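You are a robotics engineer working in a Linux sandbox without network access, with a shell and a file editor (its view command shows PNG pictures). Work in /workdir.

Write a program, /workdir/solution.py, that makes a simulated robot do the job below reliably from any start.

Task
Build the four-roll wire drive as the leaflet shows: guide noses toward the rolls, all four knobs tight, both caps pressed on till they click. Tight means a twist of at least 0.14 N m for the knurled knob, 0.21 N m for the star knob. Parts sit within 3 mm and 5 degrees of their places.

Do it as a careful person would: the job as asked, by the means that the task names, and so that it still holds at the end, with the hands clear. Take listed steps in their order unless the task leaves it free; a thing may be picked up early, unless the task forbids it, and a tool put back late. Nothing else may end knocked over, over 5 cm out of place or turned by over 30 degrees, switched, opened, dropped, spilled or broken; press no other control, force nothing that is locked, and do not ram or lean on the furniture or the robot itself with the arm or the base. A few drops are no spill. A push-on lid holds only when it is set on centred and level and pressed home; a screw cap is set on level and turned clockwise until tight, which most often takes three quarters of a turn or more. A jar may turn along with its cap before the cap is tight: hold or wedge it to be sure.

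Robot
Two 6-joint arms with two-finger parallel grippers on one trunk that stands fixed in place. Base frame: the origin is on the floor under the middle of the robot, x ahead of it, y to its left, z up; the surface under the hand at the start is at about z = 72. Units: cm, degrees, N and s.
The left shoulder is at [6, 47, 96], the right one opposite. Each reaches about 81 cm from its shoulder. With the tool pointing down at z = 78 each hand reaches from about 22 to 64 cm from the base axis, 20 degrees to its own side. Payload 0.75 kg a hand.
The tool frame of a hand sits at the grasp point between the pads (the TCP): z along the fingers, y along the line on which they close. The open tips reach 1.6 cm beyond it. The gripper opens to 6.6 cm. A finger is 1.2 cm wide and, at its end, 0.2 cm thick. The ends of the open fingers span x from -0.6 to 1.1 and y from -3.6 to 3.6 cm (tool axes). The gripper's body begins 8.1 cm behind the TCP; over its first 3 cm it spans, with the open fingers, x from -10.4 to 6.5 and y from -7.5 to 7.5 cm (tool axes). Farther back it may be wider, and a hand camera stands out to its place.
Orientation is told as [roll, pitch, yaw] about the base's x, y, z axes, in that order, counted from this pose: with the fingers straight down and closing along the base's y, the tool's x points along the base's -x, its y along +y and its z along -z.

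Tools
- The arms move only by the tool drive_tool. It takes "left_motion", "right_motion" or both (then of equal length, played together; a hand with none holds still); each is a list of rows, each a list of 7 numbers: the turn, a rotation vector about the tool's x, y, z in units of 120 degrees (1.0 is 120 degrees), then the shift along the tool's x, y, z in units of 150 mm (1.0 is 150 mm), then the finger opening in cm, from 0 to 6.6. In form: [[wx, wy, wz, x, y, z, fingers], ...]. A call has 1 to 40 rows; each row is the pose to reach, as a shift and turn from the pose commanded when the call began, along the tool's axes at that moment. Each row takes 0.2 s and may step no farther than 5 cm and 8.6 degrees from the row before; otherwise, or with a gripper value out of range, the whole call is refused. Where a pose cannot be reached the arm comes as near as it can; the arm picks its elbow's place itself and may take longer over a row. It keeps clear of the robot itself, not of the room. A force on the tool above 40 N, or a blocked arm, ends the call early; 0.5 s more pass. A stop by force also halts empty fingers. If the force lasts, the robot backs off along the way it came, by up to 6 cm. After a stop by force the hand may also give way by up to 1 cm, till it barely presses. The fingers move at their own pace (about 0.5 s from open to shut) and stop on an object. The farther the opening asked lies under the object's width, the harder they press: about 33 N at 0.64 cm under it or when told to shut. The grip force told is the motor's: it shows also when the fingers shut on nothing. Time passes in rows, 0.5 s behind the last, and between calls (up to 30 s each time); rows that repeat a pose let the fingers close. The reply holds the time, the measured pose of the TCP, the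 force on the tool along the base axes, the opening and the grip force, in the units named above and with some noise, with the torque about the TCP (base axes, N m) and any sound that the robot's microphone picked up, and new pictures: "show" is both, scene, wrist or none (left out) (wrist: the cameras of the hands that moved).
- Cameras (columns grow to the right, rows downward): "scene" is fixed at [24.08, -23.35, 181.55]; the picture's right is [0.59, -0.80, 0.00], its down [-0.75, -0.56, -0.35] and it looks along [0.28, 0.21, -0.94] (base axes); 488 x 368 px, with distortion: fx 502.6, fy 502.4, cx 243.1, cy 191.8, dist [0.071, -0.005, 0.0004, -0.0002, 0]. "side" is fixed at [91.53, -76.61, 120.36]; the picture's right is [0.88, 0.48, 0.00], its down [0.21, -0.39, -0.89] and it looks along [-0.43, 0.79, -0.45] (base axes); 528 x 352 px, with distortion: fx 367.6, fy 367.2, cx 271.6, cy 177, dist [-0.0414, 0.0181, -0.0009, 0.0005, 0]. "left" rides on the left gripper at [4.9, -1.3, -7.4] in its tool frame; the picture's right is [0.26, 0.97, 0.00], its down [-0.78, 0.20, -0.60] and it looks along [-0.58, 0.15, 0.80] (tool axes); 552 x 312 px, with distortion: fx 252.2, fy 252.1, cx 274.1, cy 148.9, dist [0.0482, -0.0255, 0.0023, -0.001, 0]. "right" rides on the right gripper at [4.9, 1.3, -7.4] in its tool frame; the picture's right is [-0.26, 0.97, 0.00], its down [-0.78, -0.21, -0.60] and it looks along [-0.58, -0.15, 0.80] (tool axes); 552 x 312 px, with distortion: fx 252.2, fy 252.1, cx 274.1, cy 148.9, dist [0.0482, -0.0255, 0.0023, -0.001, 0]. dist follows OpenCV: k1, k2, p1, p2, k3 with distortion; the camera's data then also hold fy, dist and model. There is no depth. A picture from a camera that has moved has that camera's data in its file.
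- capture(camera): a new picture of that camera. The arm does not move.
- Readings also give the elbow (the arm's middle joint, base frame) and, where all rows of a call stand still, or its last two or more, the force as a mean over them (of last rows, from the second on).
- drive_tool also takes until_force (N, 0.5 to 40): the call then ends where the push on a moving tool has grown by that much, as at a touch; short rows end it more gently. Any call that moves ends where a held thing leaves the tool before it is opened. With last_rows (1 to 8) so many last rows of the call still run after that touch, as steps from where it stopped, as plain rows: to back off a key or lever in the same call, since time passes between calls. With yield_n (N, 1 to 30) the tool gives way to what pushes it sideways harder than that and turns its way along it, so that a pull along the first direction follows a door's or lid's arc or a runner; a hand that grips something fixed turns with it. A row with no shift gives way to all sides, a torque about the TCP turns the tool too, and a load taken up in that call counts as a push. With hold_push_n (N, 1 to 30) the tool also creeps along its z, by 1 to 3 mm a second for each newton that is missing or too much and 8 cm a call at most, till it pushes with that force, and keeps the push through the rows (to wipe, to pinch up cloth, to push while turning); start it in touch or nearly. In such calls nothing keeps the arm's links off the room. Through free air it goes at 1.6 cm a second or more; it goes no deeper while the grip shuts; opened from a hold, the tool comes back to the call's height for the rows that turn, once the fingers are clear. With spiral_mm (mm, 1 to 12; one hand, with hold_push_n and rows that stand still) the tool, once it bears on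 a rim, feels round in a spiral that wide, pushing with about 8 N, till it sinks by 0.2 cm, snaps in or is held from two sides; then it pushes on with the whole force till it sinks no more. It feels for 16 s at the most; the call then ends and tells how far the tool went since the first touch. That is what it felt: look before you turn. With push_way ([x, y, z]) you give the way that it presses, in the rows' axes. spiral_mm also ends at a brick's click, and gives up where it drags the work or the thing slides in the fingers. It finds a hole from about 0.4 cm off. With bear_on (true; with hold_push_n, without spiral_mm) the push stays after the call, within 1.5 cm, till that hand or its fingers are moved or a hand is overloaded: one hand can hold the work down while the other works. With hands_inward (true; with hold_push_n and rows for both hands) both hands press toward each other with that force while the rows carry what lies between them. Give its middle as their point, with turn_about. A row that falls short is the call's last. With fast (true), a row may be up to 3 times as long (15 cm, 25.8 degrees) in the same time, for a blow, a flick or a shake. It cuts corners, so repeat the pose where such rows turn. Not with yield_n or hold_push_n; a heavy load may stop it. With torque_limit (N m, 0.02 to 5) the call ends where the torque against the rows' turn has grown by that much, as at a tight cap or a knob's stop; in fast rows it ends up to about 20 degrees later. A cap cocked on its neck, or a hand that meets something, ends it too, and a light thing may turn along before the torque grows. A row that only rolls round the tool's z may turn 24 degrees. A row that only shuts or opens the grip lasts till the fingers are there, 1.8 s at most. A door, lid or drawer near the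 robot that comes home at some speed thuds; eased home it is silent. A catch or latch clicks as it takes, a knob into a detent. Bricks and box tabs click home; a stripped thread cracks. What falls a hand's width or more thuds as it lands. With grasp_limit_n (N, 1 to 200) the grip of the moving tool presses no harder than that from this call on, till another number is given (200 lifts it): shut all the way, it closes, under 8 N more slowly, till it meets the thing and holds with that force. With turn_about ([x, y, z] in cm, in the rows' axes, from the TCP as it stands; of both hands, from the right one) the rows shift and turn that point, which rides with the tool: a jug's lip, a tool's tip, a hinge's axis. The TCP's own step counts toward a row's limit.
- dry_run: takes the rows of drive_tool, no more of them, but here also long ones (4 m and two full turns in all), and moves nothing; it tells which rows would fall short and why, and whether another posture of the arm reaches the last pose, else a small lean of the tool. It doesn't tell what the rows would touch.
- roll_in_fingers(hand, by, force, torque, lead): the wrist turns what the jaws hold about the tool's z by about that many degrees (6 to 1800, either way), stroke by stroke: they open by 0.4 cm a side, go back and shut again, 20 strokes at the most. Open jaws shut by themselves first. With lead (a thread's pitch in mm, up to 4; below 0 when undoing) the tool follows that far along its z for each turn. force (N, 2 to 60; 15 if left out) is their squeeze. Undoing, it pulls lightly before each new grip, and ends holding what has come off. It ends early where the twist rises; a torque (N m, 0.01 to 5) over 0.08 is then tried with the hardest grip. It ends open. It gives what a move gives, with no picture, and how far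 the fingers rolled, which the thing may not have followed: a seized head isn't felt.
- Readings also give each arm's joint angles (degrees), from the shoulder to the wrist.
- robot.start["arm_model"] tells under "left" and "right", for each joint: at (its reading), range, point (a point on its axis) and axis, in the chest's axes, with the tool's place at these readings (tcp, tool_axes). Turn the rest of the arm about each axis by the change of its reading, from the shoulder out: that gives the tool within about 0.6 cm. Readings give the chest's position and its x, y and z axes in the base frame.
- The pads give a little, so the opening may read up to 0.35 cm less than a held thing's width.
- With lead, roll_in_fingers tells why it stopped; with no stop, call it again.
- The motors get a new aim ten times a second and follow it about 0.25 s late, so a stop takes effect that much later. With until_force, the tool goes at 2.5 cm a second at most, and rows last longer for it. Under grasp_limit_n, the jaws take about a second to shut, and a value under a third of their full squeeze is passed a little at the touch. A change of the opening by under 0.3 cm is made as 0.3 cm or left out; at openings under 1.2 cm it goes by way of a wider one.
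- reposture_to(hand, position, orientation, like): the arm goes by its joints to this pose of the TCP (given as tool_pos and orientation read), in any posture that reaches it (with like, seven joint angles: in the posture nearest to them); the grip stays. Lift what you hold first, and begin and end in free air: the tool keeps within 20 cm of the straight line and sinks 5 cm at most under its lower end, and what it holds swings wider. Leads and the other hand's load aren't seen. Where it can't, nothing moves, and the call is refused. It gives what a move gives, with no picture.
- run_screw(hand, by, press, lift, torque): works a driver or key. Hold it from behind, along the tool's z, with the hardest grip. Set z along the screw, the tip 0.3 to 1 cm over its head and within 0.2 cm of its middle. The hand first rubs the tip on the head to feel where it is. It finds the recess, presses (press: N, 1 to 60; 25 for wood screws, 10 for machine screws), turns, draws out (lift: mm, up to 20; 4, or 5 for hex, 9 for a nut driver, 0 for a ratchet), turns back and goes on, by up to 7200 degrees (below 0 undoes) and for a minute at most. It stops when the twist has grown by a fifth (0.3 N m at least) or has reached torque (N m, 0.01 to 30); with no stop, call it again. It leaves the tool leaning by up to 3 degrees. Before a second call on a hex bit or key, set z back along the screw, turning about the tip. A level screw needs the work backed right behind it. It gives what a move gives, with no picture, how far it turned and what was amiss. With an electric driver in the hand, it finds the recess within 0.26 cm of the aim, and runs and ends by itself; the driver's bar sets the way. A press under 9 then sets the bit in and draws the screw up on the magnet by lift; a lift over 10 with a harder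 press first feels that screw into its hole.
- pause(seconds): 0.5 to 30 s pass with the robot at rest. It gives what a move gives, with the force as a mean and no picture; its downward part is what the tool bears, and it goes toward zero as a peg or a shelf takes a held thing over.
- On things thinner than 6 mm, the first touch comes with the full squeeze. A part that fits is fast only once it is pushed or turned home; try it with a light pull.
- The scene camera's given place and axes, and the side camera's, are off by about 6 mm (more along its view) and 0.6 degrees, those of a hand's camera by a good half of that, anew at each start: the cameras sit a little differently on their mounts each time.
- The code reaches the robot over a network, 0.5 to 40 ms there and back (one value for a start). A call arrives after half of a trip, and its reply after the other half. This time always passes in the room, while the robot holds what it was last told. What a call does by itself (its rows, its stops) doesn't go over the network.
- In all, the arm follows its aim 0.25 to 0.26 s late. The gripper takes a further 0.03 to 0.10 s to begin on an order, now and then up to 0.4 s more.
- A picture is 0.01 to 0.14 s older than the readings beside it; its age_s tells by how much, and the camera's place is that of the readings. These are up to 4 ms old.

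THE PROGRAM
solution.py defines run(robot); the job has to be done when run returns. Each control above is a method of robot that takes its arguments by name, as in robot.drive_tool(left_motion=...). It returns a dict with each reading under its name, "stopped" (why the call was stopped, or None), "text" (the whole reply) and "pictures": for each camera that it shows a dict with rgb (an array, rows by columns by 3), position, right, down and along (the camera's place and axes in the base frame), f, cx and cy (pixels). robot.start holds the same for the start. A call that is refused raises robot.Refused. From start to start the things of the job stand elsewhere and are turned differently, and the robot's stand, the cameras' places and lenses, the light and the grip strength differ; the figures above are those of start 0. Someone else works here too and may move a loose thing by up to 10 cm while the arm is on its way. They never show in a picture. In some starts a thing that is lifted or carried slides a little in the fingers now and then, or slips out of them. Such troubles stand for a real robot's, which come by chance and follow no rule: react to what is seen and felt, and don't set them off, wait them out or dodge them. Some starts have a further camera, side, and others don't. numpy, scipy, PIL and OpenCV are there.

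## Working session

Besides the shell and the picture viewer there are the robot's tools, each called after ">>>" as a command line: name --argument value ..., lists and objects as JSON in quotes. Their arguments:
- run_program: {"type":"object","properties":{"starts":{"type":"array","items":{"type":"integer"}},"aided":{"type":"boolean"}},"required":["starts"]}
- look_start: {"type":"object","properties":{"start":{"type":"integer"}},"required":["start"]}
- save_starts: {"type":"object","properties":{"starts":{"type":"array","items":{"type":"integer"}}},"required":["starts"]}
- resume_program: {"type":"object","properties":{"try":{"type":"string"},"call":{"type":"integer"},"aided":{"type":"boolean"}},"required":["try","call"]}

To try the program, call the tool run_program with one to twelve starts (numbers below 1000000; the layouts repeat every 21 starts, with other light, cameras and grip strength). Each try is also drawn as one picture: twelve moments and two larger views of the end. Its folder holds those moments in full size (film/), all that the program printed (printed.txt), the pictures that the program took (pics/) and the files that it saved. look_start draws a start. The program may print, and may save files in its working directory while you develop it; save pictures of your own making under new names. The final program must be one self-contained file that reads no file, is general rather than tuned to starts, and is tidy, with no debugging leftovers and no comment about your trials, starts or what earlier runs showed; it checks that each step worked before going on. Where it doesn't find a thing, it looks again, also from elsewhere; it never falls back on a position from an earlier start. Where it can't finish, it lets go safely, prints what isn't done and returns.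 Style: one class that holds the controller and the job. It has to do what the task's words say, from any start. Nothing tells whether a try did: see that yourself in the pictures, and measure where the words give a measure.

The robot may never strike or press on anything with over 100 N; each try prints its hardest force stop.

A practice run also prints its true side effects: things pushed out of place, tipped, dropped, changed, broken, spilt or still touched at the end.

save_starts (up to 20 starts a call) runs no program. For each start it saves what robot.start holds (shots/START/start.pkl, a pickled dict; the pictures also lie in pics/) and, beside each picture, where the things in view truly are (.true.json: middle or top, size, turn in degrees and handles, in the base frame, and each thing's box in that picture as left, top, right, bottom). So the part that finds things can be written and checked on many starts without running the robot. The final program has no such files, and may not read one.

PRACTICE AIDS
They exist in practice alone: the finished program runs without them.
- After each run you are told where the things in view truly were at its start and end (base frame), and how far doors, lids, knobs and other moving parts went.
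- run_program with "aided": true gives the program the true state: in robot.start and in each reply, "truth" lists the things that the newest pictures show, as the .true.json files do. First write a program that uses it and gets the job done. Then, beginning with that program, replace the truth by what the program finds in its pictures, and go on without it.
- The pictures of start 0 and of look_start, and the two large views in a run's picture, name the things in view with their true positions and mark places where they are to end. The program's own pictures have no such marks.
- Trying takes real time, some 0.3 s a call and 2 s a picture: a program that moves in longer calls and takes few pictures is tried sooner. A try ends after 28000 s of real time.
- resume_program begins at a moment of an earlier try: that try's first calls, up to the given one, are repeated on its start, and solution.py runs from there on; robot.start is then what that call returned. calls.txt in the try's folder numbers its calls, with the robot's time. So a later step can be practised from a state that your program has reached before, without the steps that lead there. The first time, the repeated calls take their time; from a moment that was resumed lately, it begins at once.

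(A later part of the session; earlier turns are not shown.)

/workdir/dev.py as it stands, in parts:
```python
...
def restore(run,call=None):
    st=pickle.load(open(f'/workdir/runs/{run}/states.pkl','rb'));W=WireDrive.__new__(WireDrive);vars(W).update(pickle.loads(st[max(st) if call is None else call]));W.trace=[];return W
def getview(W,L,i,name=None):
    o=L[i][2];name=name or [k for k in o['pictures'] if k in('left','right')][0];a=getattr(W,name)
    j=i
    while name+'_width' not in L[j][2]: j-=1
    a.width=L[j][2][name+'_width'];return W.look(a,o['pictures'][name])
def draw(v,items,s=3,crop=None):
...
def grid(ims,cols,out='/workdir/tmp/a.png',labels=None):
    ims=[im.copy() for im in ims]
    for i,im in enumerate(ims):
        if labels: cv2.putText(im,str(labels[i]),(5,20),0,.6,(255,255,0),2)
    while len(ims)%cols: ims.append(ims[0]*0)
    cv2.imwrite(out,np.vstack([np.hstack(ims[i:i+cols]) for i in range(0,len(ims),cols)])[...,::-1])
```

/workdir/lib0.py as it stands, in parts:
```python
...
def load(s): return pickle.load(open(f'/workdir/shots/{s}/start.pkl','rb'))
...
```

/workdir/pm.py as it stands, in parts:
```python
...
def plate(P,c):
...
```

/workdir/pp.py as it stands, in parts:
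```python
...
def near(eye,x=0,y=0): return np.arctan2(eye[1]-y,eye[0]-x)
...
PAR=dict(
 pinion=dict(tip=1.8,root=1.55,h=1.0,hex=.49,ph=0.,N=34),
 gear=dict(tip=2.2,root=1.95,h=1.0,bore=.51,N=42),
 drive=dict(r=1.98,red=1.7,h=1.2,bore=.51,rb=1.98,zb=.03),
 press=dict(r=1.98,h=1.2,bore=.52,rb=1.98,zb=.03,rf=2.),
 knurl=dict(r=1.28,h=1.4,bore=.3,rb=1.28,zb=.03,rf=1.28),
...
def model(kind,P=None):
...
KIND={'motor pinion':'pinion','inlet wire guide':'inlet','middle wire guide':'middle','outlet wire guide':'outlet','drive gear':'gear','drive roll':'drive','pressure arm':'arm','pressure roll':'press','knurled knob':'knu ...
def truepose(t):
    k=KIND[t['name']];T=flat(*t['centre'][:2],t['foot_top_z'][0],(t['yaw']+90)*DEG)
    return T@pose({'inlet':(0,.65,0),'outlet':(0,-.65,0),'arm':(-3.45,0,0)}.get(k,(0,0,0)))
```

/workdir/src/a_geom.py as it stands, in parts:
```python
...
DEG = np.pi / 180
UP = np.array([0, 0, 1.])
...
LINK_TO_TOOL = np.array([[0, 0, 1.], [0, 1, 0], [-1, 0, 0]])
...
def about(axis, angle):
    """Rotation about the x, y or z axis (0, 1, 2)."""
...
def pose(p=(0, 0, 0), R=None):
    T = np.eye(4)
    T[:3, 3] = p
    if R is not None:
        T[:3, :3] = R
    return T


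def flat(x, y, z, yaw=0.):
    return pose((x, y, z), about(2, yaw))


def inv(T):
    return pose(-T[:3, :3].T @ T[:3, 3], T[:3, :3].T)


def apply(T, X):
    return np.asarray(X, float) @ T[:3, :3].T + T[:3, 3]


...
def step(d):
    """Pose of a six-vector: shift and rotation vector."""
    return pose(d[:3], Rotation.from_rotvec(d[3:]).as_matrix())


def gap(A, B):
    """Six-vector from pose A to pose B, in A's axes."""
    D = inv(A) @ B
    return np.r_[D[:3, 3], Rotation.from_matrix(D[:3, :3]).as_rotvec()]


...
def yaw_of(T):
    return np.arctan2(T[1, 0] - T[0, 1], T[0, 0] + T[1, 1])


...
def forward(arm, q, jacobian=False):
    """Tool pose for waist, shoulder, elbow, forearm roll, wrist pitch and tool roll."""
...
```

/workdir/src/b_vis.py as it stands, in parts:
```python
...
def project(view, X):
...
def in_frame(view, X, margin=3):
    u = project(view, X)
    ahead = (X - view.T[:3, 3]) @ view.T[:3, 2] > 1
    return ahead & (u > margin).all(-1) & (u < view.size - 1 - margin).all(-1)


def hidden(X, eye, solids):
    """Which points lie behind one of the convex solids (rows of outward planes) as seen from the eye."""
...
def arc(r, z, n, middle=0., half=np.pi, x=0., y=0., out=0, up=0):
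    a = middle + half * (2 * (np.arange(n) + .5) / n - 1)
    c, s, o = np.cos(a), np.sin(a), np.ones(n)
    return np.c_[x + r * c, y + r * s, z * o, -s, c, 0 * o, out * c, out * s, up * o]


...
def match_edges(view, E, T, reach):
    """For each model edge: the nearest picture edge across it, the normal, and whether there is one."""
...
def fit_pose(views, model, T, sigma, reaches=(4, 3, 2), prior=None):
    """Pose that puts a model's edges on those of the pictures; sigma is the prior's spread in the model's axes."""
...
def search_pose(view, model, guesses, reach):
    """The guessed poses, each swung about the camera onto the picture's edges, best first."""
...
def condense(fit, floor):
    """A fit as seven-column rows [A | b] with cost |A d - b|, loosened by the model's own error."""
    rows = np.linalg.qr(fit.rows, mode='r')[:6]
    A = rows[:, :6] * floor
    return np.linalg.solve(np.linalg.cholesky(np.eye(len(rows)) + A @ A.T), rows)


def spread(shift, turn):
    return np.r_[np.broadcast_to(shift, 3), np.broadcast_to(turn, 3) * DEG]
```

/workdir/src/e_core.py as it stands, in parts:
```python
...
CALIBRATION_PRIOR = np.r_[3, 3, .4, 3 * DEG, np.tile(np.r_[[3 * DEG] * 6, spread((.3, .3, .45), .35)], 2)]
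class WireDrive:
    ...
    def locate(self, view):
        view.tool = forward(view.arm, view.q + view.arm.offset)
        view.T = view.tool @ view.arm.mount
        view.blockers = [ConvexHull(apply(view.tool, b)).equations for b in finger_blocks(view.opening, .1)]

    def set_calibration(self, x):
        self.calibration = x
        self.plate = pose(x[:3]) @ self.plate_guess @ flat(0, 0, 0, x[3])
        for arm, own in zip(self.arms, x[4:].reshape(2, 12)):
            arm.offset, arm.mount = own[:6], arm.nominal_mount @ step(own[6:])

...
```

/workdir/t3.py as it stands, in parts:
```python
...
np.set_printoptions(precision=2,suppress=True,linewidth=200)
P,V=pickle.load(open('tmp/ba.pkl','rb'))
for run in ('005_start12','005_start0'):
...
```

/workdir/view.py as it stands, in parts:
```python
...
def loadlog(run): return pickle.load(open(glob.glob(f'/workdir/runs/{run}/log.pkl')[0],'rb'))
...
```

View /workdir/tmp/a.png

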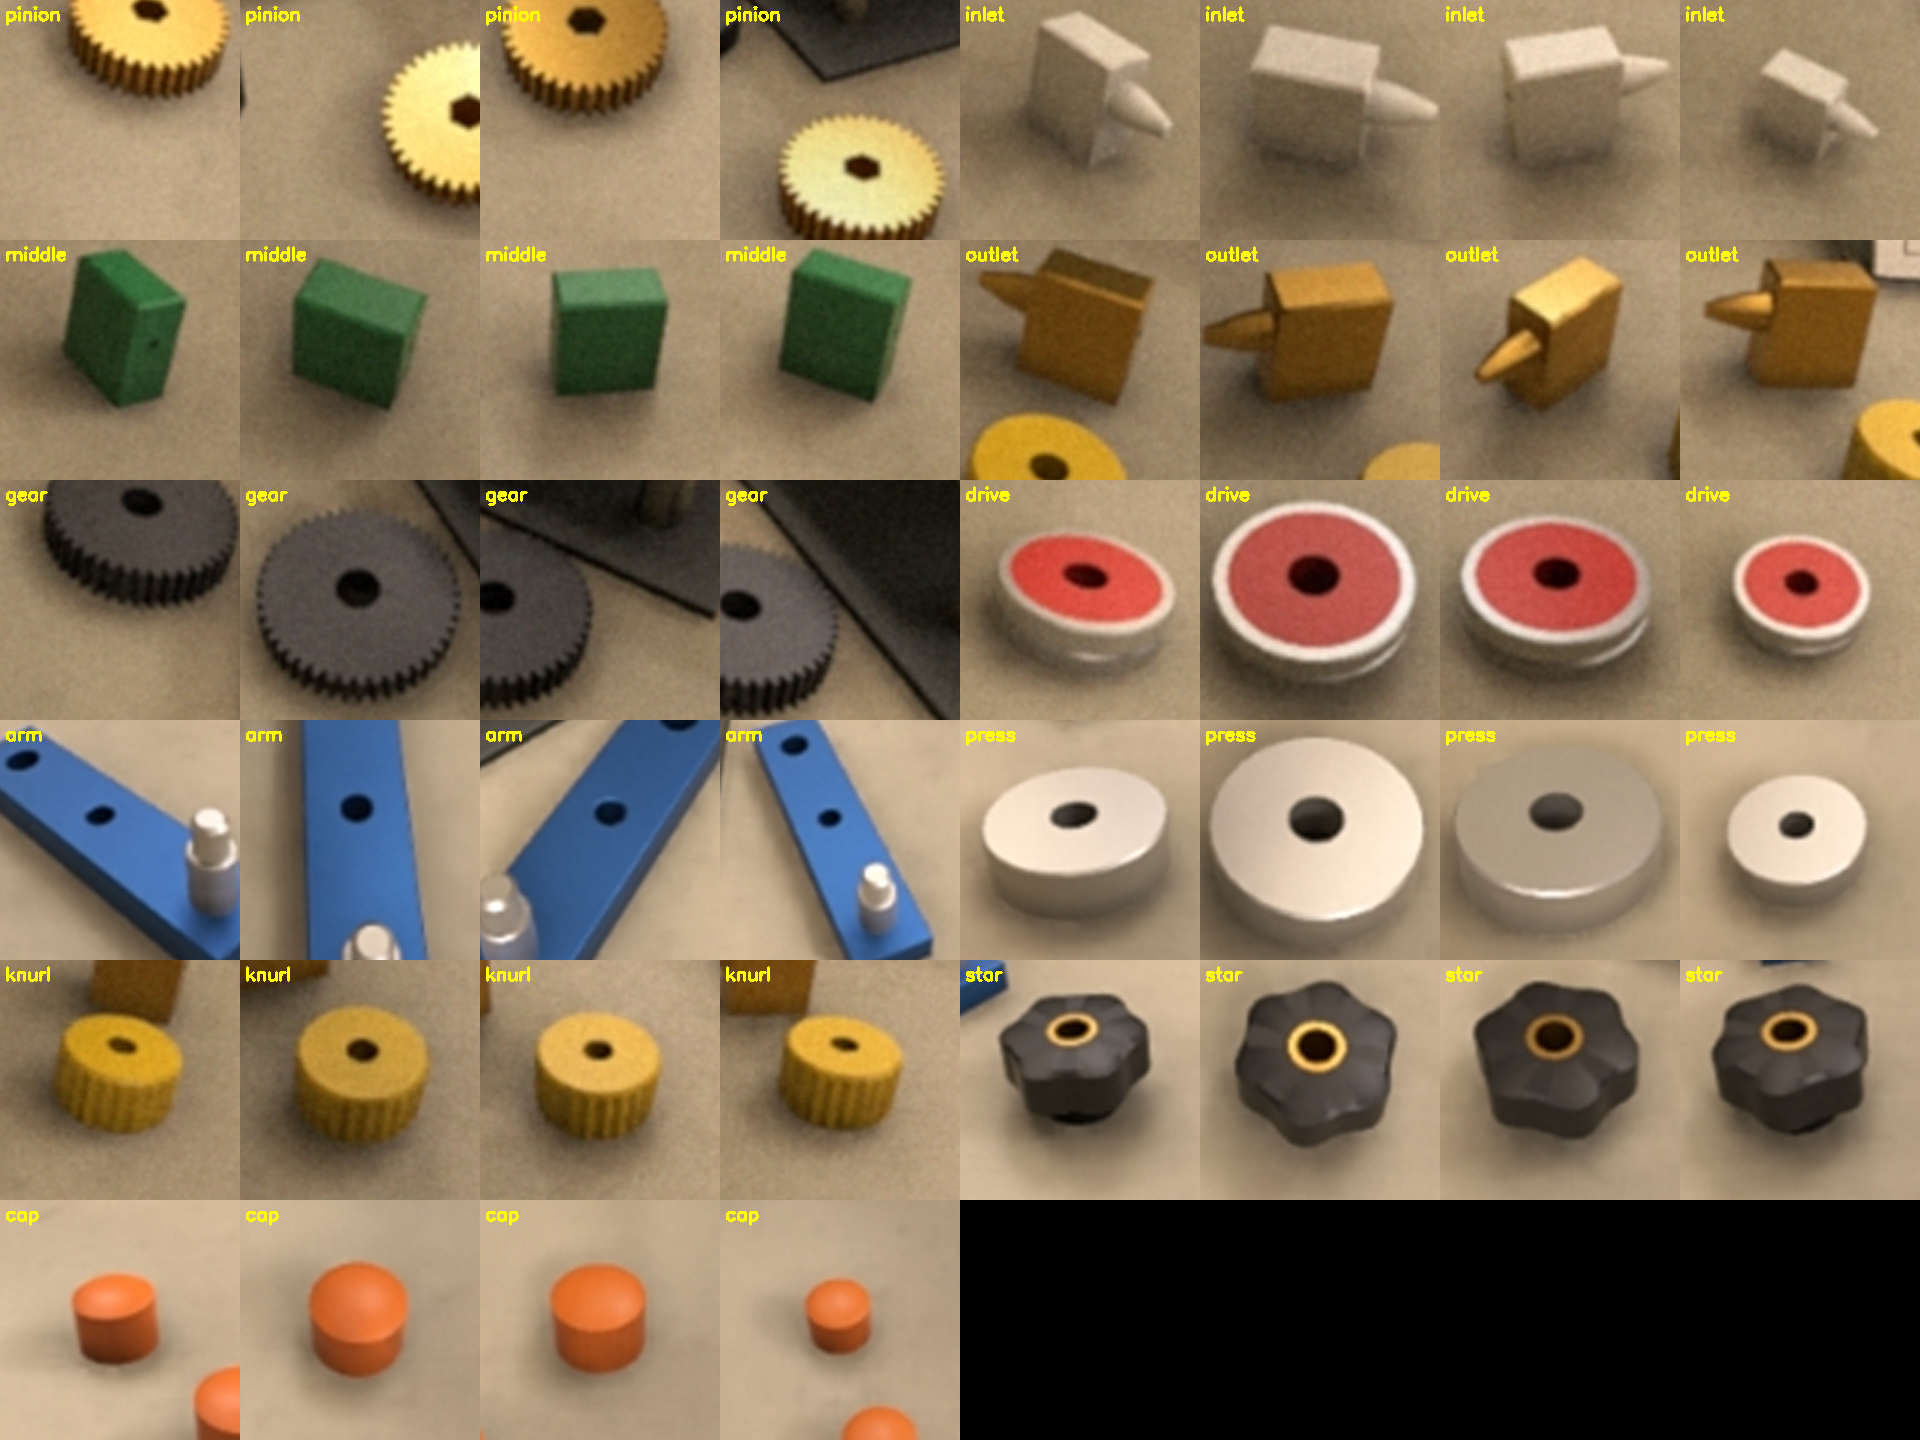

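```bash
cd /workdir; cat > t12.py <<'E'
from pp import *
import pp,copy
L=loadlog('007_start1');W=restore('007_start1')
G={}
for i in range(100,len(L)):
    t=L[i][3]['note']
    if L[i][2]['pictures'] and t: G.setdefault(KIND[t['name']],(t,[]))[1].append(getview(W,L,i))
print(len(W.sightings),[s[1] is None for s in W.sightings])
# first: round parts by their bores only, free translation
def simple(k):
    r,h,R={'pinion':(.44,1.,1.68),'gear':(.51,1.,2.08)}[k]
    return lambda eye:(np.vstack([arc(r,h,24,out=-1),arc(R,h,24,near(eye)+np.pi,1.9)]),[])
obs=[]
for k,(t,V) in G.items():
    T0=truepose(t);m=simple(k) if k in('pinion','gear') else model(k)
    for v in V:
        S=search_pose(v,m,[T0@flat(0,0,dz,a*DEG) for a in ((-3,0,3) if k in('arm','inlet','outlet','middle') else range(0,60,10) if k=='star' else (0,)) for dz in (-.5,0,.5)],45)
        fs=[fit_pose([v],m,T,spread((2,2,2),(1,1,6)),(5,3,2)) for T in S[:3]]
        f=max(fs,key=lambda f:f.share)
        print(k,round(f.share,2),f.count,gap(T0,f.T)[:3]@T0[:3,:3].T,gap(T0,f.T)[3:]/DEG)
        obs.append([k,v,f.T,T0])
pickle.dump([(k,T) for k,v,T,T0 in obs],open('tmp/obs.pkl','wb'))
ims=[draw(v,[(simple(k) if k in('pinion','gear') else model(k),T,(0,255,255))],3,(apply(T,(3 if k=='arm' else 0,0,.6)),120)) for k,v,T,T0 in obs]
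grid(ims,8)
E
rm -f tmp/a.png; python t12.py
```

```text
18 [True, False, True, False, True, False, False, False, False, True, False, True, False, True, False, False, False, False]
pinion 0.67 48 [ 0.88 -0.84  0.20] [-0.93 -1.36 -1.94]
pinion 0.58 48 [ 0.91 -0.71  0.42] [-0.83 -1.97 -0.16]
pinion 0.71 48 [0.75 0.01 0.87] [-1.13 -3.97  1.70]
pinion 0.62 48 [ 1.20 -0.81  0.03] [-0.18 -1.49  0.37]
pinion 0.65 48 [ 0.62 -0.69  0.59] [-0.86 -0.16 -0.76]
inlet 0.8 66 [ 0.52 -1.06  0.38] [-1.45 -0.80 -4.00]
inlet 0.82 55 [ 1.38 -0.72 -0.10] [ 1.05 -3.16  1.10]
inlet 0.88 65 [ 1.42 -0.73 -0.04] [-0.48 -3.72  0.60]
inlet 0.8 66 [ 1.39 -0.82  0.00] [ 0.09 -3.47  0.53]
middle 0.93 54 [ 1.82 -0.57 -0.36] [ 1.68 -1.42  0.04]
middle 0.79 43 [ 1.36 -0.76 -0.14] [ 0.31 -3.60 -1.11]
middle 0.93 43 [ 1.48 -0.82 -0.13] [-0.37 -3.40  0.85]
middle 0.88 43 [ 1.67 -0.78 -0.23] [ 0.88 -1.66 -0.27]
middle 0.98 54 [ 1.79 -0.72 -0.51] [ 1.15 -2.24  0.17]
outlet 0.85 55 [ 1.57 -0.75 -0.28] [-0.96 -3.45  0.64]
outlet 0.89 66 [ 1.41 -0.94 -0.20] [-2.47 -3.46 -0.36]
outlet 0.82 66 [ 1.32 -0.95 -0.16] [-1.74 -2.17 -1.02]
outlet 0.86 66 [ 1.47 -0.90 -0.12] [-2.44 -4.19 -3.24]
outlet 0.85 55 [ 1.44 -0.87 -0.23] [-1.98 -3.33 -0.99]
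gear 0.71 48 [ 0.11 -0.83  0.72] [ 0.26 -2.33 -2.58]
gear 0.67 48 [ 0.47 -0.41  0.90] [-0.23 -3.08 -0.21]
gear 0.67 48 [0.74 0.02 0.85] [-0.92 -3.13  2.31]
gear 0.58 48 [ 0.31 -0.19  0.81] [-0.00 -1.76  0.09]
gear 0.71 48 [-0.01 -0.48  1.15] [-0.00 -2.06 -1.29]
drive 0.87 84 [ 1.31 -0.81 -0.10] [-0.72 -0.66 -8.75]
drive 0.75 84 [ 1.19 -0.74 -0.14] [-1.55 -0.96  5.62]
drive 0.79 84 [ 1.24 -0.78 -0.14] [-1.37 -1.13  7.04]
drive 0.83 84 [ 1.56 -0.91 -0.47] [-1.13 -0.67  0.27]
arm 0.77 97 [ 0.58 -0.70 -0.08] [-0.75 -0.62 -1.59]
arm 0.92 86 [ 0.68 -0.72 -0.21] [-1.41 -0.73 -1.30]
arm 0.92 97 [ 0.58 -0.68  0.11] [-1.58  0.76 -1.04]
arm 0.93 99 [ 0.68 -0.68 -0.16] [-0.51 -0.57 -1.32]
press 0.8 76 [ 0.66 -0.63 -0.33] [ 0.25 -0.59 -1.27]
press 0.74 76 [ 0.76 -0.54 -0.38] [-0.69 -2.14 -1.71]
press 0.74 76 [ 0.70 -0.43 -0.29] [ 1.38 -1.75 -3.05]
press 0.79 76 [ 0.80 -0.53 -0.42] [-0.27 -1.73 -1.01]
knurl 0.91 64 [ 1.85 -0.65 -0.43] [ 1.49 -1.94 -3.33]
knurl 0.83 64 [ 1.53 -0.86 -0.45] [-0.09 -2.06 -7.51]
knurl 0.91 64 [ 1.61 -1.14 -0.57] [ 0.24 -1.69  1.88]
knurl 0.92 64 [ 1.84 -0.94 -0.41] [ 0.77 -1.01 -0.79]
knurl 0.94 64 [ 1.93 -0.85 -0.74] [ 0.36 -1.90 -1.32]
star 0.85 107 [ 0.26 -0.90  0.36] [-1.71 -1.38 -1.84]
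star 0.96 101 [ 0.36 -1.11  0.60] [-1.36 -3.25 -0.95]
star 0.85 107 [ 0.43 -1.21  0.49] [ 0.10 -2.33 -1.38]
star 0.8 107 [ 0.29 -1.13  0.45] [-1.19 -2.25 -1.84]
star 0.84 108 [ 0.13 -1.00  0.60] [-1.02 -1.27 -0.83]
cap 0.98 42 [ 0.39 -1.16 -0.11] [-1.44 -0.15 -2.05]
cap 1.0 42 [ 0.26 -1.06 -0.02] [-1.90 -0.16 -2.28]
cap 1.0 42 [ 0.25 -1.03  0.01] [-1.78  0.26 -2.83]
cap 1.0 42 [ 0.31 -1.10 -0.10] [-2.17 -0.68 -1.54]
```

View /workdir/tmp/a.png

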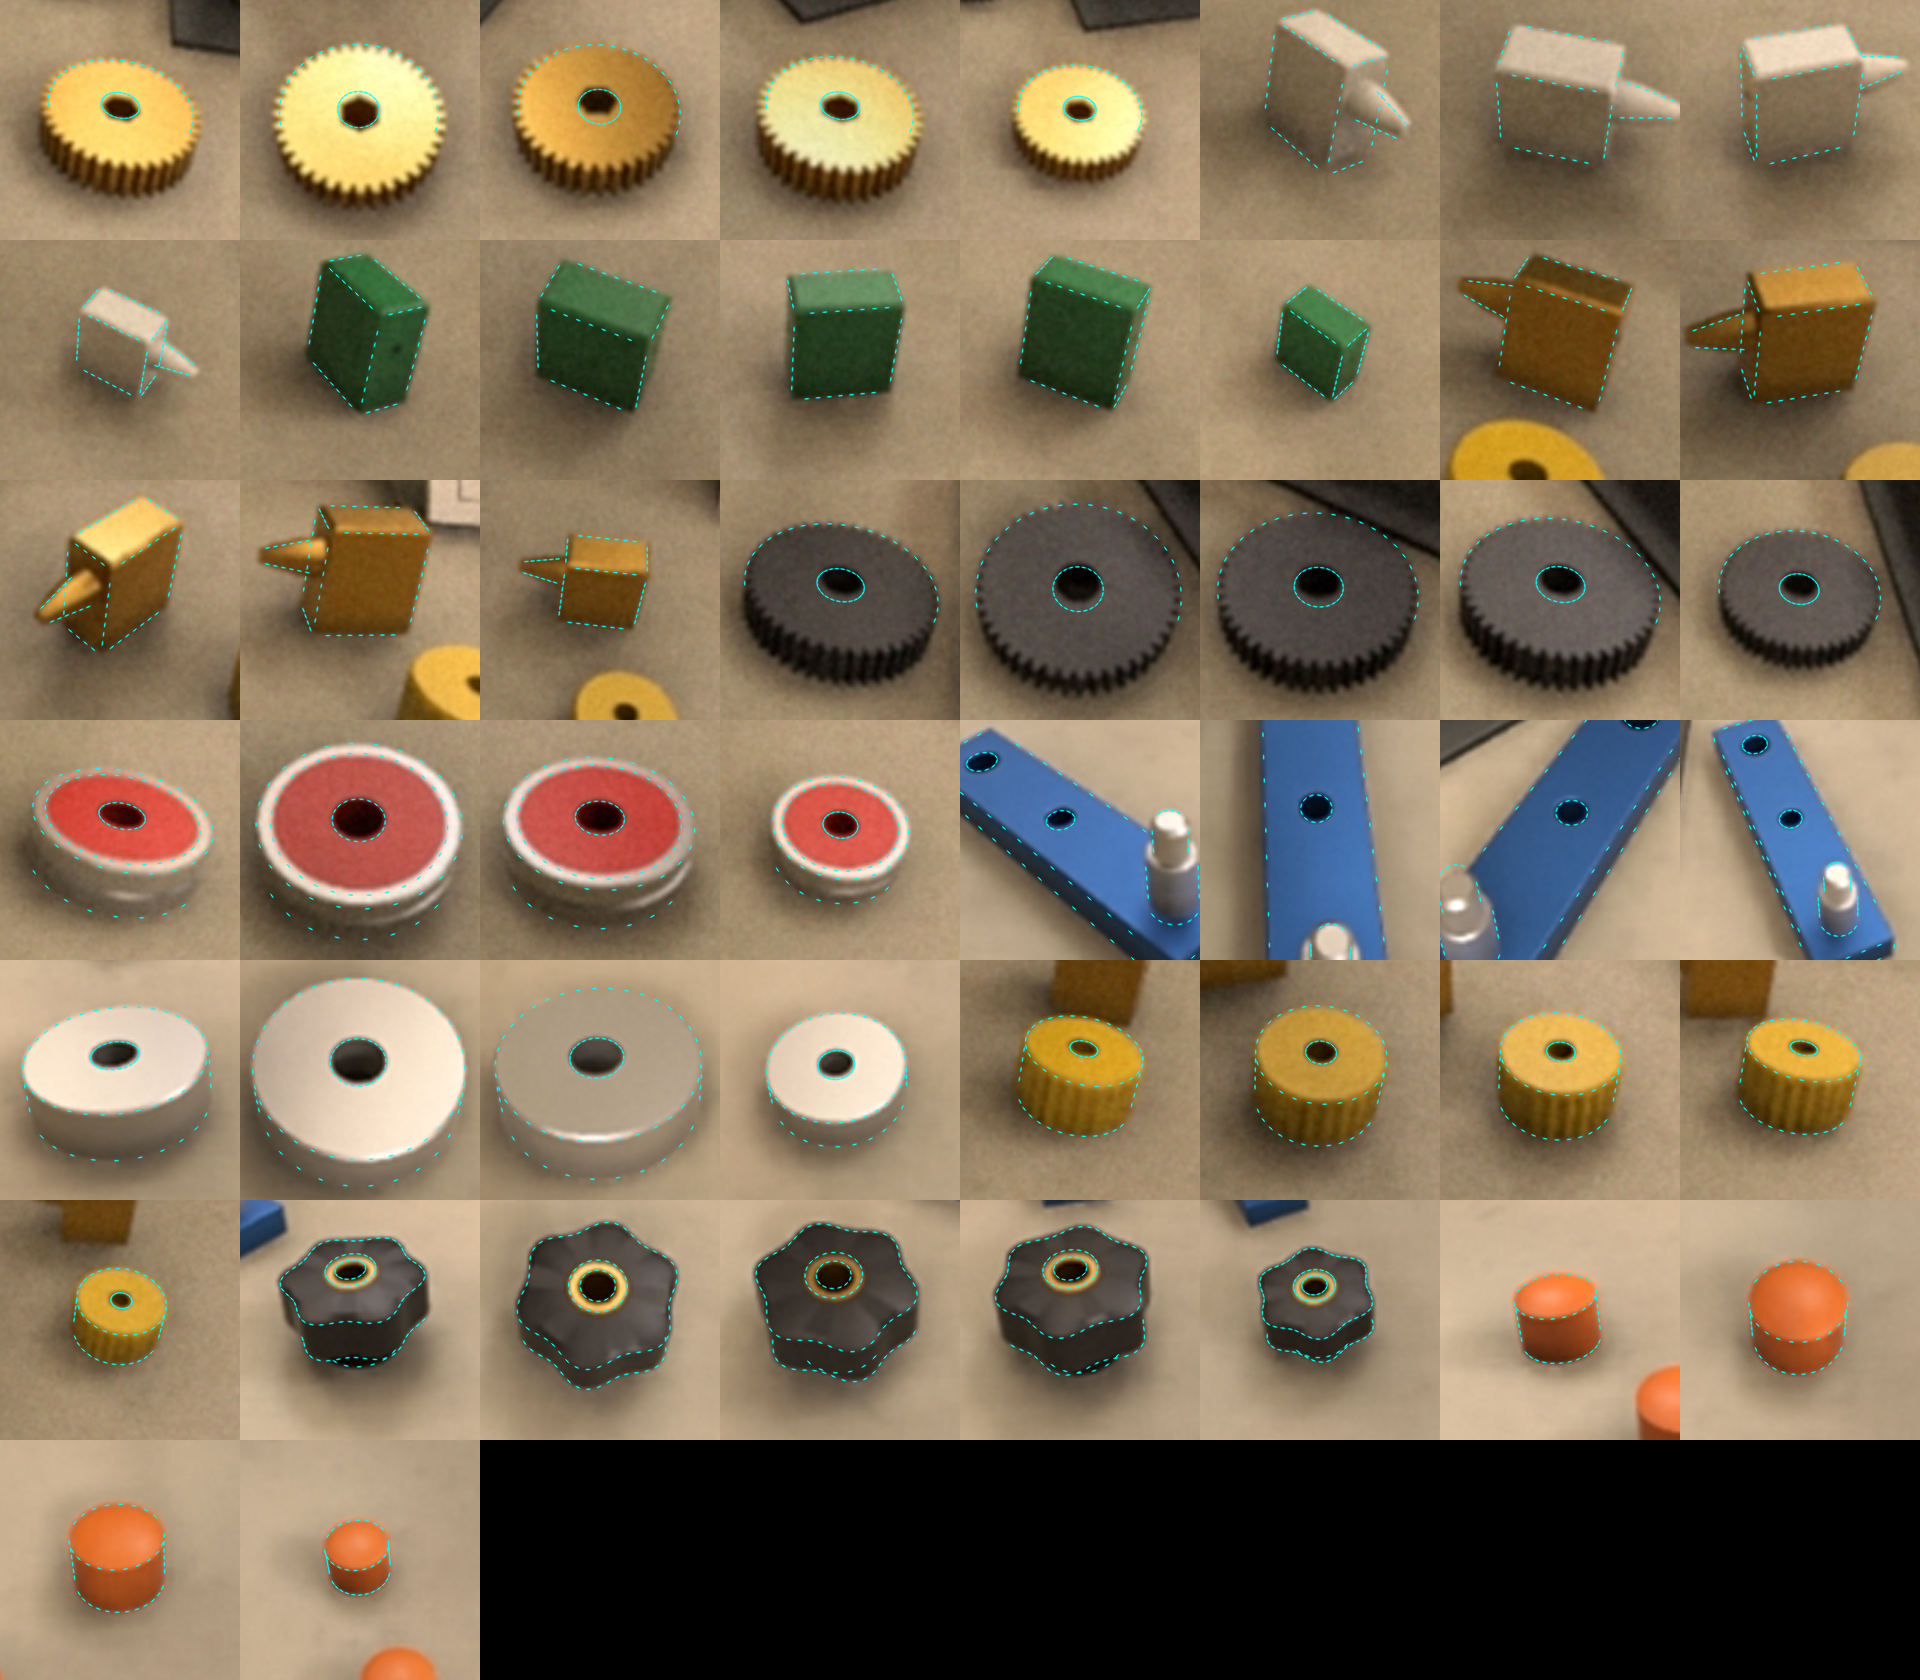

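```bash
cd /workdir; cat > t13.py <<'E'
from pp import *
import pp,copy
from scipy.sparse import lil_matrix
L=loadlog('007_start1');W=restore('007_start1')
G={}
for i in range(100,len(L)):
    t=L[i][3]['note']
    if L[i][2]['pictures'] and t: G.setdefault(KIND[t['name']],(t,[]))[1].append(getview(W,L,i))
O=pickle.load(open('tmp/obs.pkl','rb'));V=[(k,v) for k,(t,Vs) in G.items() for v in Vs]
PAR['pinion']=dict(bore=.39,R=1.66,h=1.);PAR['gear']=dict(bore=.45,R=2.08,h=1.)
def mod(k,P):
    if k in('pinion','gear'):
        return lambda eye:(np.vstack([arc(P['bore'],P['h'],24,out=-1),arc(P['R'],P['h'],24,near(eye)+np.pi,1.9)]),[])
    return model(k,P)
fam=lambda k:{'inlet':'guide','outlet':'guide','middle':'guide'}.get(k,k)
names=[(f,p) for f in PAR for p in PAR[f]]
p0=np.array([PAR[f][p] for f,p in names],float)
def pars(p):
    D={}
    for (f,n),x in zip(names,p): D.setdefault(f,{})[n]=x
    return D
rel=[inv(v.T)@T for (k,v),(k2,T) in zip(V,O)]  # camera->part
kinds=list(G);T0={k:truepose(G[k][0]) for k in kinds}
T0['star']=T0['star']@flat(0,0,0,gap(T0['star'],O[[k for k,_ in O].index('star')][1])[5])
nc=28;x=np.r_[W.calibration,np.zeros(3*len(kinds)),p0,np.zeros(6)]
x[0]-=1;x[1]+=.8
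def unpack(x):
    W.set_calibration(x[:nc]);P=pars(x[nc+3*len(kinds):-6])
    Ts={k:T0[k]@flat(*x[nc+3*i:nc+3*i+2],0,x[nc+3*i+2]) for i,k in enumerate(kinds)}
    return P,Ts
fl=spread(.02,.1)
for it in range(4):
    P,Ts=unpack(x);C=[]
    for j,(k,v) in enumerate(V):
        m=mod(k,P[fam(k)]);W.locate(v)
        T=v.T@rel[j]
        f=fit_pose([v],m,T,spread((2,2,2),(2,2,3)),(3,2)) if it<2 else fit_pose([v],m,Ts[k],spread(.1,.2),(3,2))
        rel[j]=inv(v.T)@f.T
        eye=apply(inv(f.T),v.T[:3,3]);E,S=m(eye);X=apply(f.T,E[:,:3]);mask=in_frame(v,X)&~hidden(E[:,:3],eye,S)&~hidden(X,v.T[:3,3],v.blockers)
        u,n,found=match_edges(v,E[mask],f.T,2);C.append((eye,mask,u,n,found,f.share))
    cache={}
    def res(x,split=False):
        P,Ts=unpack(x);out=[x[:nc]/CALIBRATION_PRIOR/np.r_[1,1,3,np.ones(25)],x[nc:nc+3*len(kinds)]/np.hstack([[.04,.04,(.4 if k in('arm','inlet','outlet','middle') else 10)*DEG] for k in kinds]),(x[nc+3*len(kinds):-6]-p0)/.1,x[-6:]/spread(.1,1)]
        for arm,q,seen,rows in W.sightings:
            e=inv(arm.mount)
            e=e@inv(forward(arm,q+arm.offset))@W.plate if q is not None else e@step(x[-6:])
            r=rows[:,:6]@gap(seen,e)-rows[:,6];out.append(r/(1+r@r/100)**.25)
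        for j,((k,v),(eye,mask,u,n,found,_)) in enumerate(zip(V,C)):
            v.T=forward(v.arm,v.q+v.arm.offset)@v.arm.mount
            key=(j,tuple(P[fam(k)].values()))
            if key not in cache: cache[key]=mod(k,P[fam(k)])(eye)[0]
            E=cache[key][mask]
            e=((project(v,apply(Ts[k],E[:,:3]))-u)*n).sum(1)*found
            # discount common shift
            A=n*found[:,None];s=np.linalg.solve(A.T@A+np.eye(2)*.5,A.T@e);e=e-A@s
            out.append(np.r_[e/.5/(1+(e/.6)**2)**.25,s/.7])
        return out if split else np.hstack(out)
    x=least_squares(res,x,x_scale=np.r_[CALIBRATION_PRIOR,np.full(len(x)-nc,.05)],max_nfev=8).x
    r=res(x,True);print(it,[round(a@a) for a in r[:22]],np.mean([c[5] for c in C]))
P,Ts=unpack(x)
print('plate',W.plate[:3,3],yaw_of(W.plate)/DEG)
for a in W.arms: print(a.offset/DEG,gap(a.nominal_mount,a.mount)*[1,1,1,57,57,57])
print('finger',x[-6:]*[1,1,1,57,57,57])
for i,k in enumerate(kinds): print(k,x[nc+3*i:nc+3*i+3]*[1,1,57],[ (a[-2:]*.7).round(1).tolist() for a,(kk,v) in zip(r[22:],V) if kk==k])
for f in P: print(f,{n:round(float(a),3) for n,a in P[f].items()})
pickle.dump((x[:nc],P,Ts,rel),open('tmp/ba.pkl','wb'))
E
time python t13.py
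```

```text
0 [14, 267, 25, 4, 3, 16, 3, 9, 4, 14, 20, 3, 12, 8, 25, 2, 33, 5, 52, 29, 34, 88] 0.8532507158763663
1 [14, 263, 26, 4, 3, 14, 3, 5, 3, 8, 14, 3, 13, 8, 25, 2, 33, 5, 50, 28, 36, 88] 0.9463299628033883
2 [14, 262, 25, 5, 3, 14, 3, 4, 3, 8, 14, 3, 13, 7, 19, 2, 29, 5, 50, 29, 39, 77] 0.9135701718468985
3 [14, 259, 25, 5, 3, 14, 3, 4, 3, 8, 14, 3, 13, 7, 19, 2, 29, 5, 50, 29, 39, 78] 0.9096989674674143
plate [54.28 -4.67 77.32] -0.4551716677693227
[ 0.30 -0.82  1.49 -2.65 -3.02 -3.68] [ 0.39  0.06 -0.08 -0.54  0.25 -0.31]
[-1.31  0.08 -0.33  2.77  0.70 -0.17] [ 0.07 -0.01  0.38 -0.47 -0.09  0.31]
finger [ 0.17  0.10 -0.07  0.07 -0.33 -0.09]
pinion [-0.02  0.22  4.93] [[-1.8, -0.4], [-0.0, -2.0], [-0.0, -0.3], [-2.1, 1.6], [-1.3, 0.4]]
inlet [-0.06  0.01 -0.28] [[-0.6, -0.3], [0.2, -1.1], [-0.2, -0.4], [-0.8, 1.3]]
middle [ 0.18 -0.18 -0.20] [[0.7, 1.3], [1.9, -2.5], [0.3, -1.4], [0.4, 2.3], [0.0, 1.5]]
outlet [ 0.08 -0.29  0.44] [[2.7, 1.5], [0.9, -2.4], [-1.3, 0.6], [1.0, 1.1], [1.2, 0.2]]
gear [ 0.04  0.12 -2.19] [[-0.9, 0.5], [0.3, -2.0], [-0.8, -0.5], [-1.0, 2.2], [-0.6, 0.6]]
drive [0.10 0.15 3.22] [[-1.8, -0.4], [-0.6, -0.8], [0.0, 0.2], [-1.5, 1.4]]
arm [ 0.05 -0.05 -1.15] [[-0.7, -0.1], [0.7, 0.4], [0.6, 0.1], [0.2, -0.2]]
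press [ 0.06 -0.11 -3.08] [[-0.5, 0.1], [0.5, -0.1], [1.2, 0.1], [0.0, -0.5]]
knurl [ 0.20 -0.15 -1.35] [[1.1, 0.9], [1.2, -2.8], [-1.2, -2.1], [-0.4, 2.6], [0.3, 0.4]]
star [ 0.09 -0.19  1.68] [[-0.7, -0.5], [1.4, -0.1], [1.5, 0.1], [0.6, -0.2], [0.4, -0.5]]
cap [-0.01 -0.14  0.67] [[-0.5, -0.3], [0.7, 0.3], [1.3, 0.6], [0.5, -0.3]]
pinion {'bore': 0.336, 'R': 1.794, 'h': 0.904}
gear {'bore': 0.423, 'R': 2.214, 'h': 0.99}
drive {'r': 1.952, 'red': 1.634, 'h': 1.182, 'bore': 0.433, 'rb': 2.036, 'zb': 0.112}
press {'r': 1.983, 'h': 1.02, 'bore': 0.461, 'rb': 1.995, 'zb': -0.125, 'rf': 1.938}
knurl {'r': 1.217, 'h': 1.384, 'bore': 0.239, 'rb': 1.187, 'zb': 0.016, 'rf': 1.268}
star {'h': 1.948, 'bore': 0.32, 'ring': 0.589, 'r': 1.563, 'amp': 0.109, 'z1': 1.807, 'z0': 0.857, 'hub': 0.949}
cap {'r': 0.902, 'z1': 1.175, 'rb': 0.882, 'zb': 0.012, 'rf': 0.88}
guide {'a': 0.585, 'b': 1.08, 'h': 2.516, 'zb': 0.094, 'nz': 1.657, 'r0': 0.497, 'r1': 0.119, 'ny': 2.394}
arm {'x0': -1.097, 'x1': 7.963, 'b': 1.081, 'h': 0.859, 'zb': -0.028, 'px': 3.563, 'pr': 0.273, 'sx': 6.772, 'sr': 0.37, 'ar': 0.487, 'ah': 2.049, 'tr': 0.343, 'th': 2.871}
real	0m31.883s
user	0m35.089s
sys	0m0.176s
```

```bash
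cd /workdir; cat > t14.py <<'E'
from pp import *
import sys
L=loadlog('007_start1');W=restore('007_start1')
G={}
for i in range(100,len(L)):
    t=L[i][3]['note']
    if L[i][2]['pictures'] and t:
        v=getview(W,L,i);v.i=i;G.setdefault(KIND[t['name']],(t,[]))[1].append(v)
xc,P,Ts,rel=pickle.load(open('tmp/ba.pkl','rb'));V=[(k,v) for k,(t,Vs) in G.items() for v in Vs]
def mod(k,P):
    if k in('pinion','gear'):
        return lambda eye:(np.vstack([arc(P['bore'],P['h'],24,out=-1),arc(P['R'],P['h'],24,near(eye)+np.pi,1.9)]),[])
    return model(k,P)
fam=lambda k:{'inlet':'guide','outlet':'guide','middle':'guide'}.get(k,k)
W.set_calibration(xc);S=[]
def way(i,a):
    j=i
    while L[j][0]!='drive_tool' or a.name+'_motion' not in L[j][1]: j-=1
    return L[min(j+1,len(L)-1)][3]['way'][a is W.right] if 0 else L[j][3]['way'][a is W.right]
for j,(k,v) in enumerate(V):
    W.locate(v);f=fit_pose([v],mod(k,P[fam(k)]),v.T@rel[j],spread(2,3),(2,2))
    S.append((k,v.arm.name,v.q,inv(v.T)@f.T,condense(f,spread((.02,.02,.06),3)),way(v.i,v.arm)))
pl=[i for i in range(1,18) if L[i][2]['pictures'] and any(k in L[i][2]['pictures'] for k in('left','right'))]
for arm,q,seen,rows in W.sightings:
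    w=np.zeros(6)
    if q is not None:
        i=min(pl,key=lambda i:np.abs(getview(W,L,i).q-q).sum());w=way(i,arm)
    S.append(('plate' if q is not None else 'finger',arm.name,q,seen,rows,w))
pickle.dump((S,{k:truepose(G[k][0]) for k in G},xc,W.plate_guess),open('tmp/S.pkl','wb'))
E
python t14.py; cat > t15.py <<'E'
from pp import *
W=restore('007_start1');S,T0,xc,pg=pickle.load(open('tmp/S.pkl','rb'));kinds=list(T0)
EX=dict(grav=(6,.5*DEG),scale=(6,.02),link=(3,.3),sh=(3,.5),tilt=(2,.7*DEG),j3=(1,2*DEG),back=(6,.3*DEG),sin=(12,1*DEG),tool=(6,None),fing=(6,None),z=(1,.5))
def fwd(a,q,off,e,w):
    g=lambda n:e.get(n,np.zeros(EX[n][0]))
    T,J=forward(a,q,True);lever=(J[:3].T+np.cross(J[3:].T,T[:3,:3]@(-4,0,-10)))[:,2]/np.array([1,20,20,5,10,4])
    qq=q+off+g('grav')*lever+g('scale')*(q-np.array([0,-.5,1,0,1,0]))+g('back')*w+g('sin')[:6]*np.sin(q)+g('sin')[6:]*np.cos(q)
    links=np.array(a.links,float);links[[1,2,5]]+=g('link')
    R,p=Rotation.from_rotvec(np.r_[g('tilt'),0]).as_matrix(),a.shoulder+g('sh')+UP*g('z')
    for i,(axis,angle,length) in enumerate(zip((2,1,1,0,1,0),qq,links)):
        R=R@about(axis,angle)
        if i==1: R=R@about(0,g('j3')[0])
        p=p+R[:,0]*length
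    return pose(p,R@LINK_TO_TOOL)@step(g('tool'))
def solve(ex,verbose=False,name=None):
    sig=[CALIBRATION_PRIOR*np.r_[1,1,3,np.ones(25)],np.hstack([[.04,.04,(.4 if k in('arm','inlet','outlet','middle') else 40)*DEG] for k in kinds])]
    for a in range(2):
        for n in ex: sig.append(np.full(EX[n][0],EX[n][1]) if EX[n][1] else spread(.3,2))
    cut=np.cumsum([len(s) for s in sig])[:-1];sig=np.hstack(sig)
    def res(x,split=False):
        p=np.split(x,cut);W.set_calibration(p[0]);Ts={k:T0[k]@flat(*p[1][3*i:3*i+2],0,p[1][3*i+2]) for i,k in enumerate(kinds)};Ts['plate']=W.plate
        E={nm:{n:p[2+a*len(ex)+i] for i,n in enumerate(ex)} for a,nm in enumerate(('left','right'))}
        out=[x/sig]
        for k,nm,q,seen,rows,w in S:
            a=getattr(W,nm);e=inv(a.mount)
            e=e@inv(fwd(a,q,a.offset,E[nm],w))@Ts[k] if q is not None else e@step(E[nm].get('fing',np.zeros(6)))
            d=gap(seen,e)
            if k in('pinion','gear','drive','press','knurl','cap','star'): e=e@flat(0,0,0,-yaw_of(inv(seen)@e));d=gap(seen,e)
            r=rows[:,:6]@d-rows[:,6];out.append(r/(1+r@r/100)**.25)
        return (out,E) if split else np.hstack(out)
    x=np.zeros(len(sig));x[:28]=xc
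    x=least_squares(res,x,x_scale=sig,max_nfev=6).x;r,E=res(x,True)
    print(ex,'prior %.0f'%(r[0]@r[0]),*['%s %.0f'%(nm,sum(a@a for a,s in zip(r[1:],S) if s[1]==nm)) for nm in('left','right')],W.plate[:3,3],'%.2f'%(yaw_of(W.plate)/DEG))
    if verbose:
        for a in W.arms: print('   ',a.offset/DEG,gap(a.nominal_mount,a.mount)*[1,1,1,57,57,57],{n:v/(DEG if n in('grav','tilt','j3','back','sin') else .01 if n=='scale' else np.r_[1,1,1,DEG,DEG,DEG] if n in('tool','fing') else 1) for n,v in E[a.name].items()})
    return r
if __name__=='__main__':
    solve([],True)
    for n in EX: solve([n],True)
E
time python t15.py
```

```text
[] prior 417 left 845 right 140 [54.39 -4.68 77.29] -0.37
    [ 0.42 -1.04  1.92 -2.63 -3.42 -3.77] [ 0.25  0.18  0.03 -0.21  0.31 -0.12] {}
    [-1.23 -0.21  0.19  2.62  0.25 -0.20] [ 0.01  0.13  0.54 -0.16 -0.08  0.41] {}
['grav'] prior 305 left 758 right 132 [54.31 -4.64 77.14] -0.33
    [ 0.39 -1.39  0.91 -2.61 -3.50 -3.80] [ 0.26  0.12  0.05 -0.56  0.20 -0.21] {'grav': array([-0.00, -0.04, -0.98, -0.34,  0.27,  0.13])}
    [-1.18 -0.83  0.26  2.63  0.21 -0.21] [ 0.01  0.13  0.54 -0.18 -0.06  0.42] {'grav': array([-0.00, -0.24, -0.00, -0.06, -0.01, -0.03])}
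['scale'] prior 125 left 615 right 164 [54.16 -4.70 77.11] -0.25
    [ 0.88 -1.40  2.57 -2.65 -3.56 -3.98] [ 0.25  0.10  0.07 -0.69  0.26 -0.21] {'scale': array([ 1.40, -0.47, -1.26, -0.85, -0.56,  0.49])}
    [-0.99 -0.41  0.68  2.63  0.06 -0.21] [ 0.01  0.14  0.53 -0.08 -0.07  0.39] {'scale': array([-0.36, -0.36, -0.89, -0.41, -0.62, -0.07])}
['link'] prior 187 left 429 right 96 [54.17 -4.42 77.28] -0.00
    [ 0.39 -0.14  0.44 -2.72 -3.48 -4.00] [ 0.20  0.20  0.06 -0.07  0.51 -0.08] {'link': array([-0.65, -0.38, -0.30])}
    [-1.01 -0.09  0.17  2.69  0.22 -0.37] [ 0.00  0.13  0.54 -0.18 -0.05  0.41] {'link': array([ 0.08, -0.04, -0.04])}
['sh'] prior 56 left 331 right 95 [54.04 -4.55 77.39] 0.15
    [ 0.65  0.02 -0.40 -2.69 -2.80 -3.88] [ 0.20  0.20  0.07 -0.13  0.54 -0.07] {'sh': array([-1.12,  0.42, -0.16])}
    [-0.99 -0.15 -0.08  2.68  0.39 -0.48] [ 0.01  0.14  0.53 -0.13 -0.10  0.39] {'sh': array([-0.15, -0.17, -0.01])}
['tilt'] prior 224 left 773 right 127 [54.37 -4.71 77.41] -0.32
    [ 0.47 -3.30  1.74 -2.54 -3.01 -3.40] [ 0.19  0.11  0.05 -0.65  0.62 -0.08] {'tilt': array([1.07, 2.09])}
    [-1.34 -0.14  0.30  2.59  0.22 -0.48] [ 0.03  0.13  0.54 -0.13 -0.23  0.35] {'tilt': array([0.44, 0.05])}
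['j3'] prior 376 left 807 right 163 [54.42 -4.70 77.30] -0.28
    [ 0.53 -1.05  1.94 -2.61 -3.47 -3.76] [ 0.24  0.17  0.03 -0.24  0.35 -0.12] {'j3': array([-0.16])}
    [-1.60 -0.24  0.21  2.49  0.23 -0.43] [ 0.03  0.13  0.54 -0.18 -0.16  0.38] {'j3': array([0.44])}
['back'] prior 402 left 715 right 128 [54.38 -4.68 77.33] -0.44
    [ 0.42 -1.13  1.95 -2.63 -3.34 -3.67] [ 0.25  0.16  0.04 -0.31  0.29 -0.15] {'back': array([ 0.03,  0.08, -0.01, -0.05,  0.03,  0.07])}
    [-1.22 -0.29  0.24  2.61  0.20 -0.12] [ 0.01  0.15  0.54 -0.05 -0.09  0.39] {'back': array([-0.00,  0.02, -0.00,  0.03, -0.01,  0.02])}
['sin'] prior 142 left 592 right 128 [54.17 -4.72 77.12] -0.28
    [-0.16 -0.92  2.50 -1.10 -3.57 -4.38] [ 0.25  0.10  0.07 -0.74  0.26 -0.21] {'sin': array([ 0.33,  0.13, -0.25, -0.71, -0.15,  0.40,  0.91, -0.46,  0.62, -1.55,  0.10,  0.50])}
    [-0.94 -0.01  0.46  0.40  0.35 -0.29] [ 0.01  0.13  0.54 -0.18 -0.08  0.40] {'sin': array([-0.38,  0.13,  0.02, -0.96, -0.46,  0.00,  0.05, -0.42,  0.55,  2.23,  0.05,  0.10])}
['tool'] prior 267 left 650 right 75 [54.21 -4.57 77.35] -0.38
    [ 0.29 -0.56  0.86 -2.62 -2.42 -2.59] [ 0.20  0.21  0.07 -0.06  0.52 -0.08] {'tool': array([ 0.38,  0.13, -0.06,  0.29, -0.95, -1.15])}
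    [-1.21 -0.12  0.03  2.77  0.43 -0.18] [ 0.03  0.11  0.55 -0.31 -0.20  0.37] {'tool': array([ 0.07,  0.10, -0.09, -0.07,  0.02, -0.08])}
['fing'] prior 274 left 648 right 75 [54.21 -4.58 77.35] -0.39
    [ 0.30 -0.58  0.88 -2.62 -2.45 -4.00] [ 0.51 -0.14 -0.17 -0.86 -0.05 -0.19] {'fing': array([ 0.37,  0.14, -0.06,  0.34, -0.92,  0.29])}
    [-1.21 -0.12  0.03  2.77  0.43  0.16] [ 0.06  0.10  0.42 -0.28  0.09  0.07] {'fing': array([ 0.07,  0.10, -0.09, -0.08,  0.06, -0.44])}
['z'] prior 403 left 831 right 145 [54.41 -4.68 77.25] -0.37
    [ 0.42 -0.67  1.83 -2.63 -3.56 -3.78] [ 0.25  0.17  0.03 -0.22  0.30 -0.13] {'z': array([0.31])}
    [-1.24  0.05  0.11  2.61  0.19 -0.19] [ 0.01  0.13  0.54 -0.18 -0.06  0.42] {'z': array([0.19])}
real	1m21.547s
user	1m27.901s
sys	0m0.072s
```

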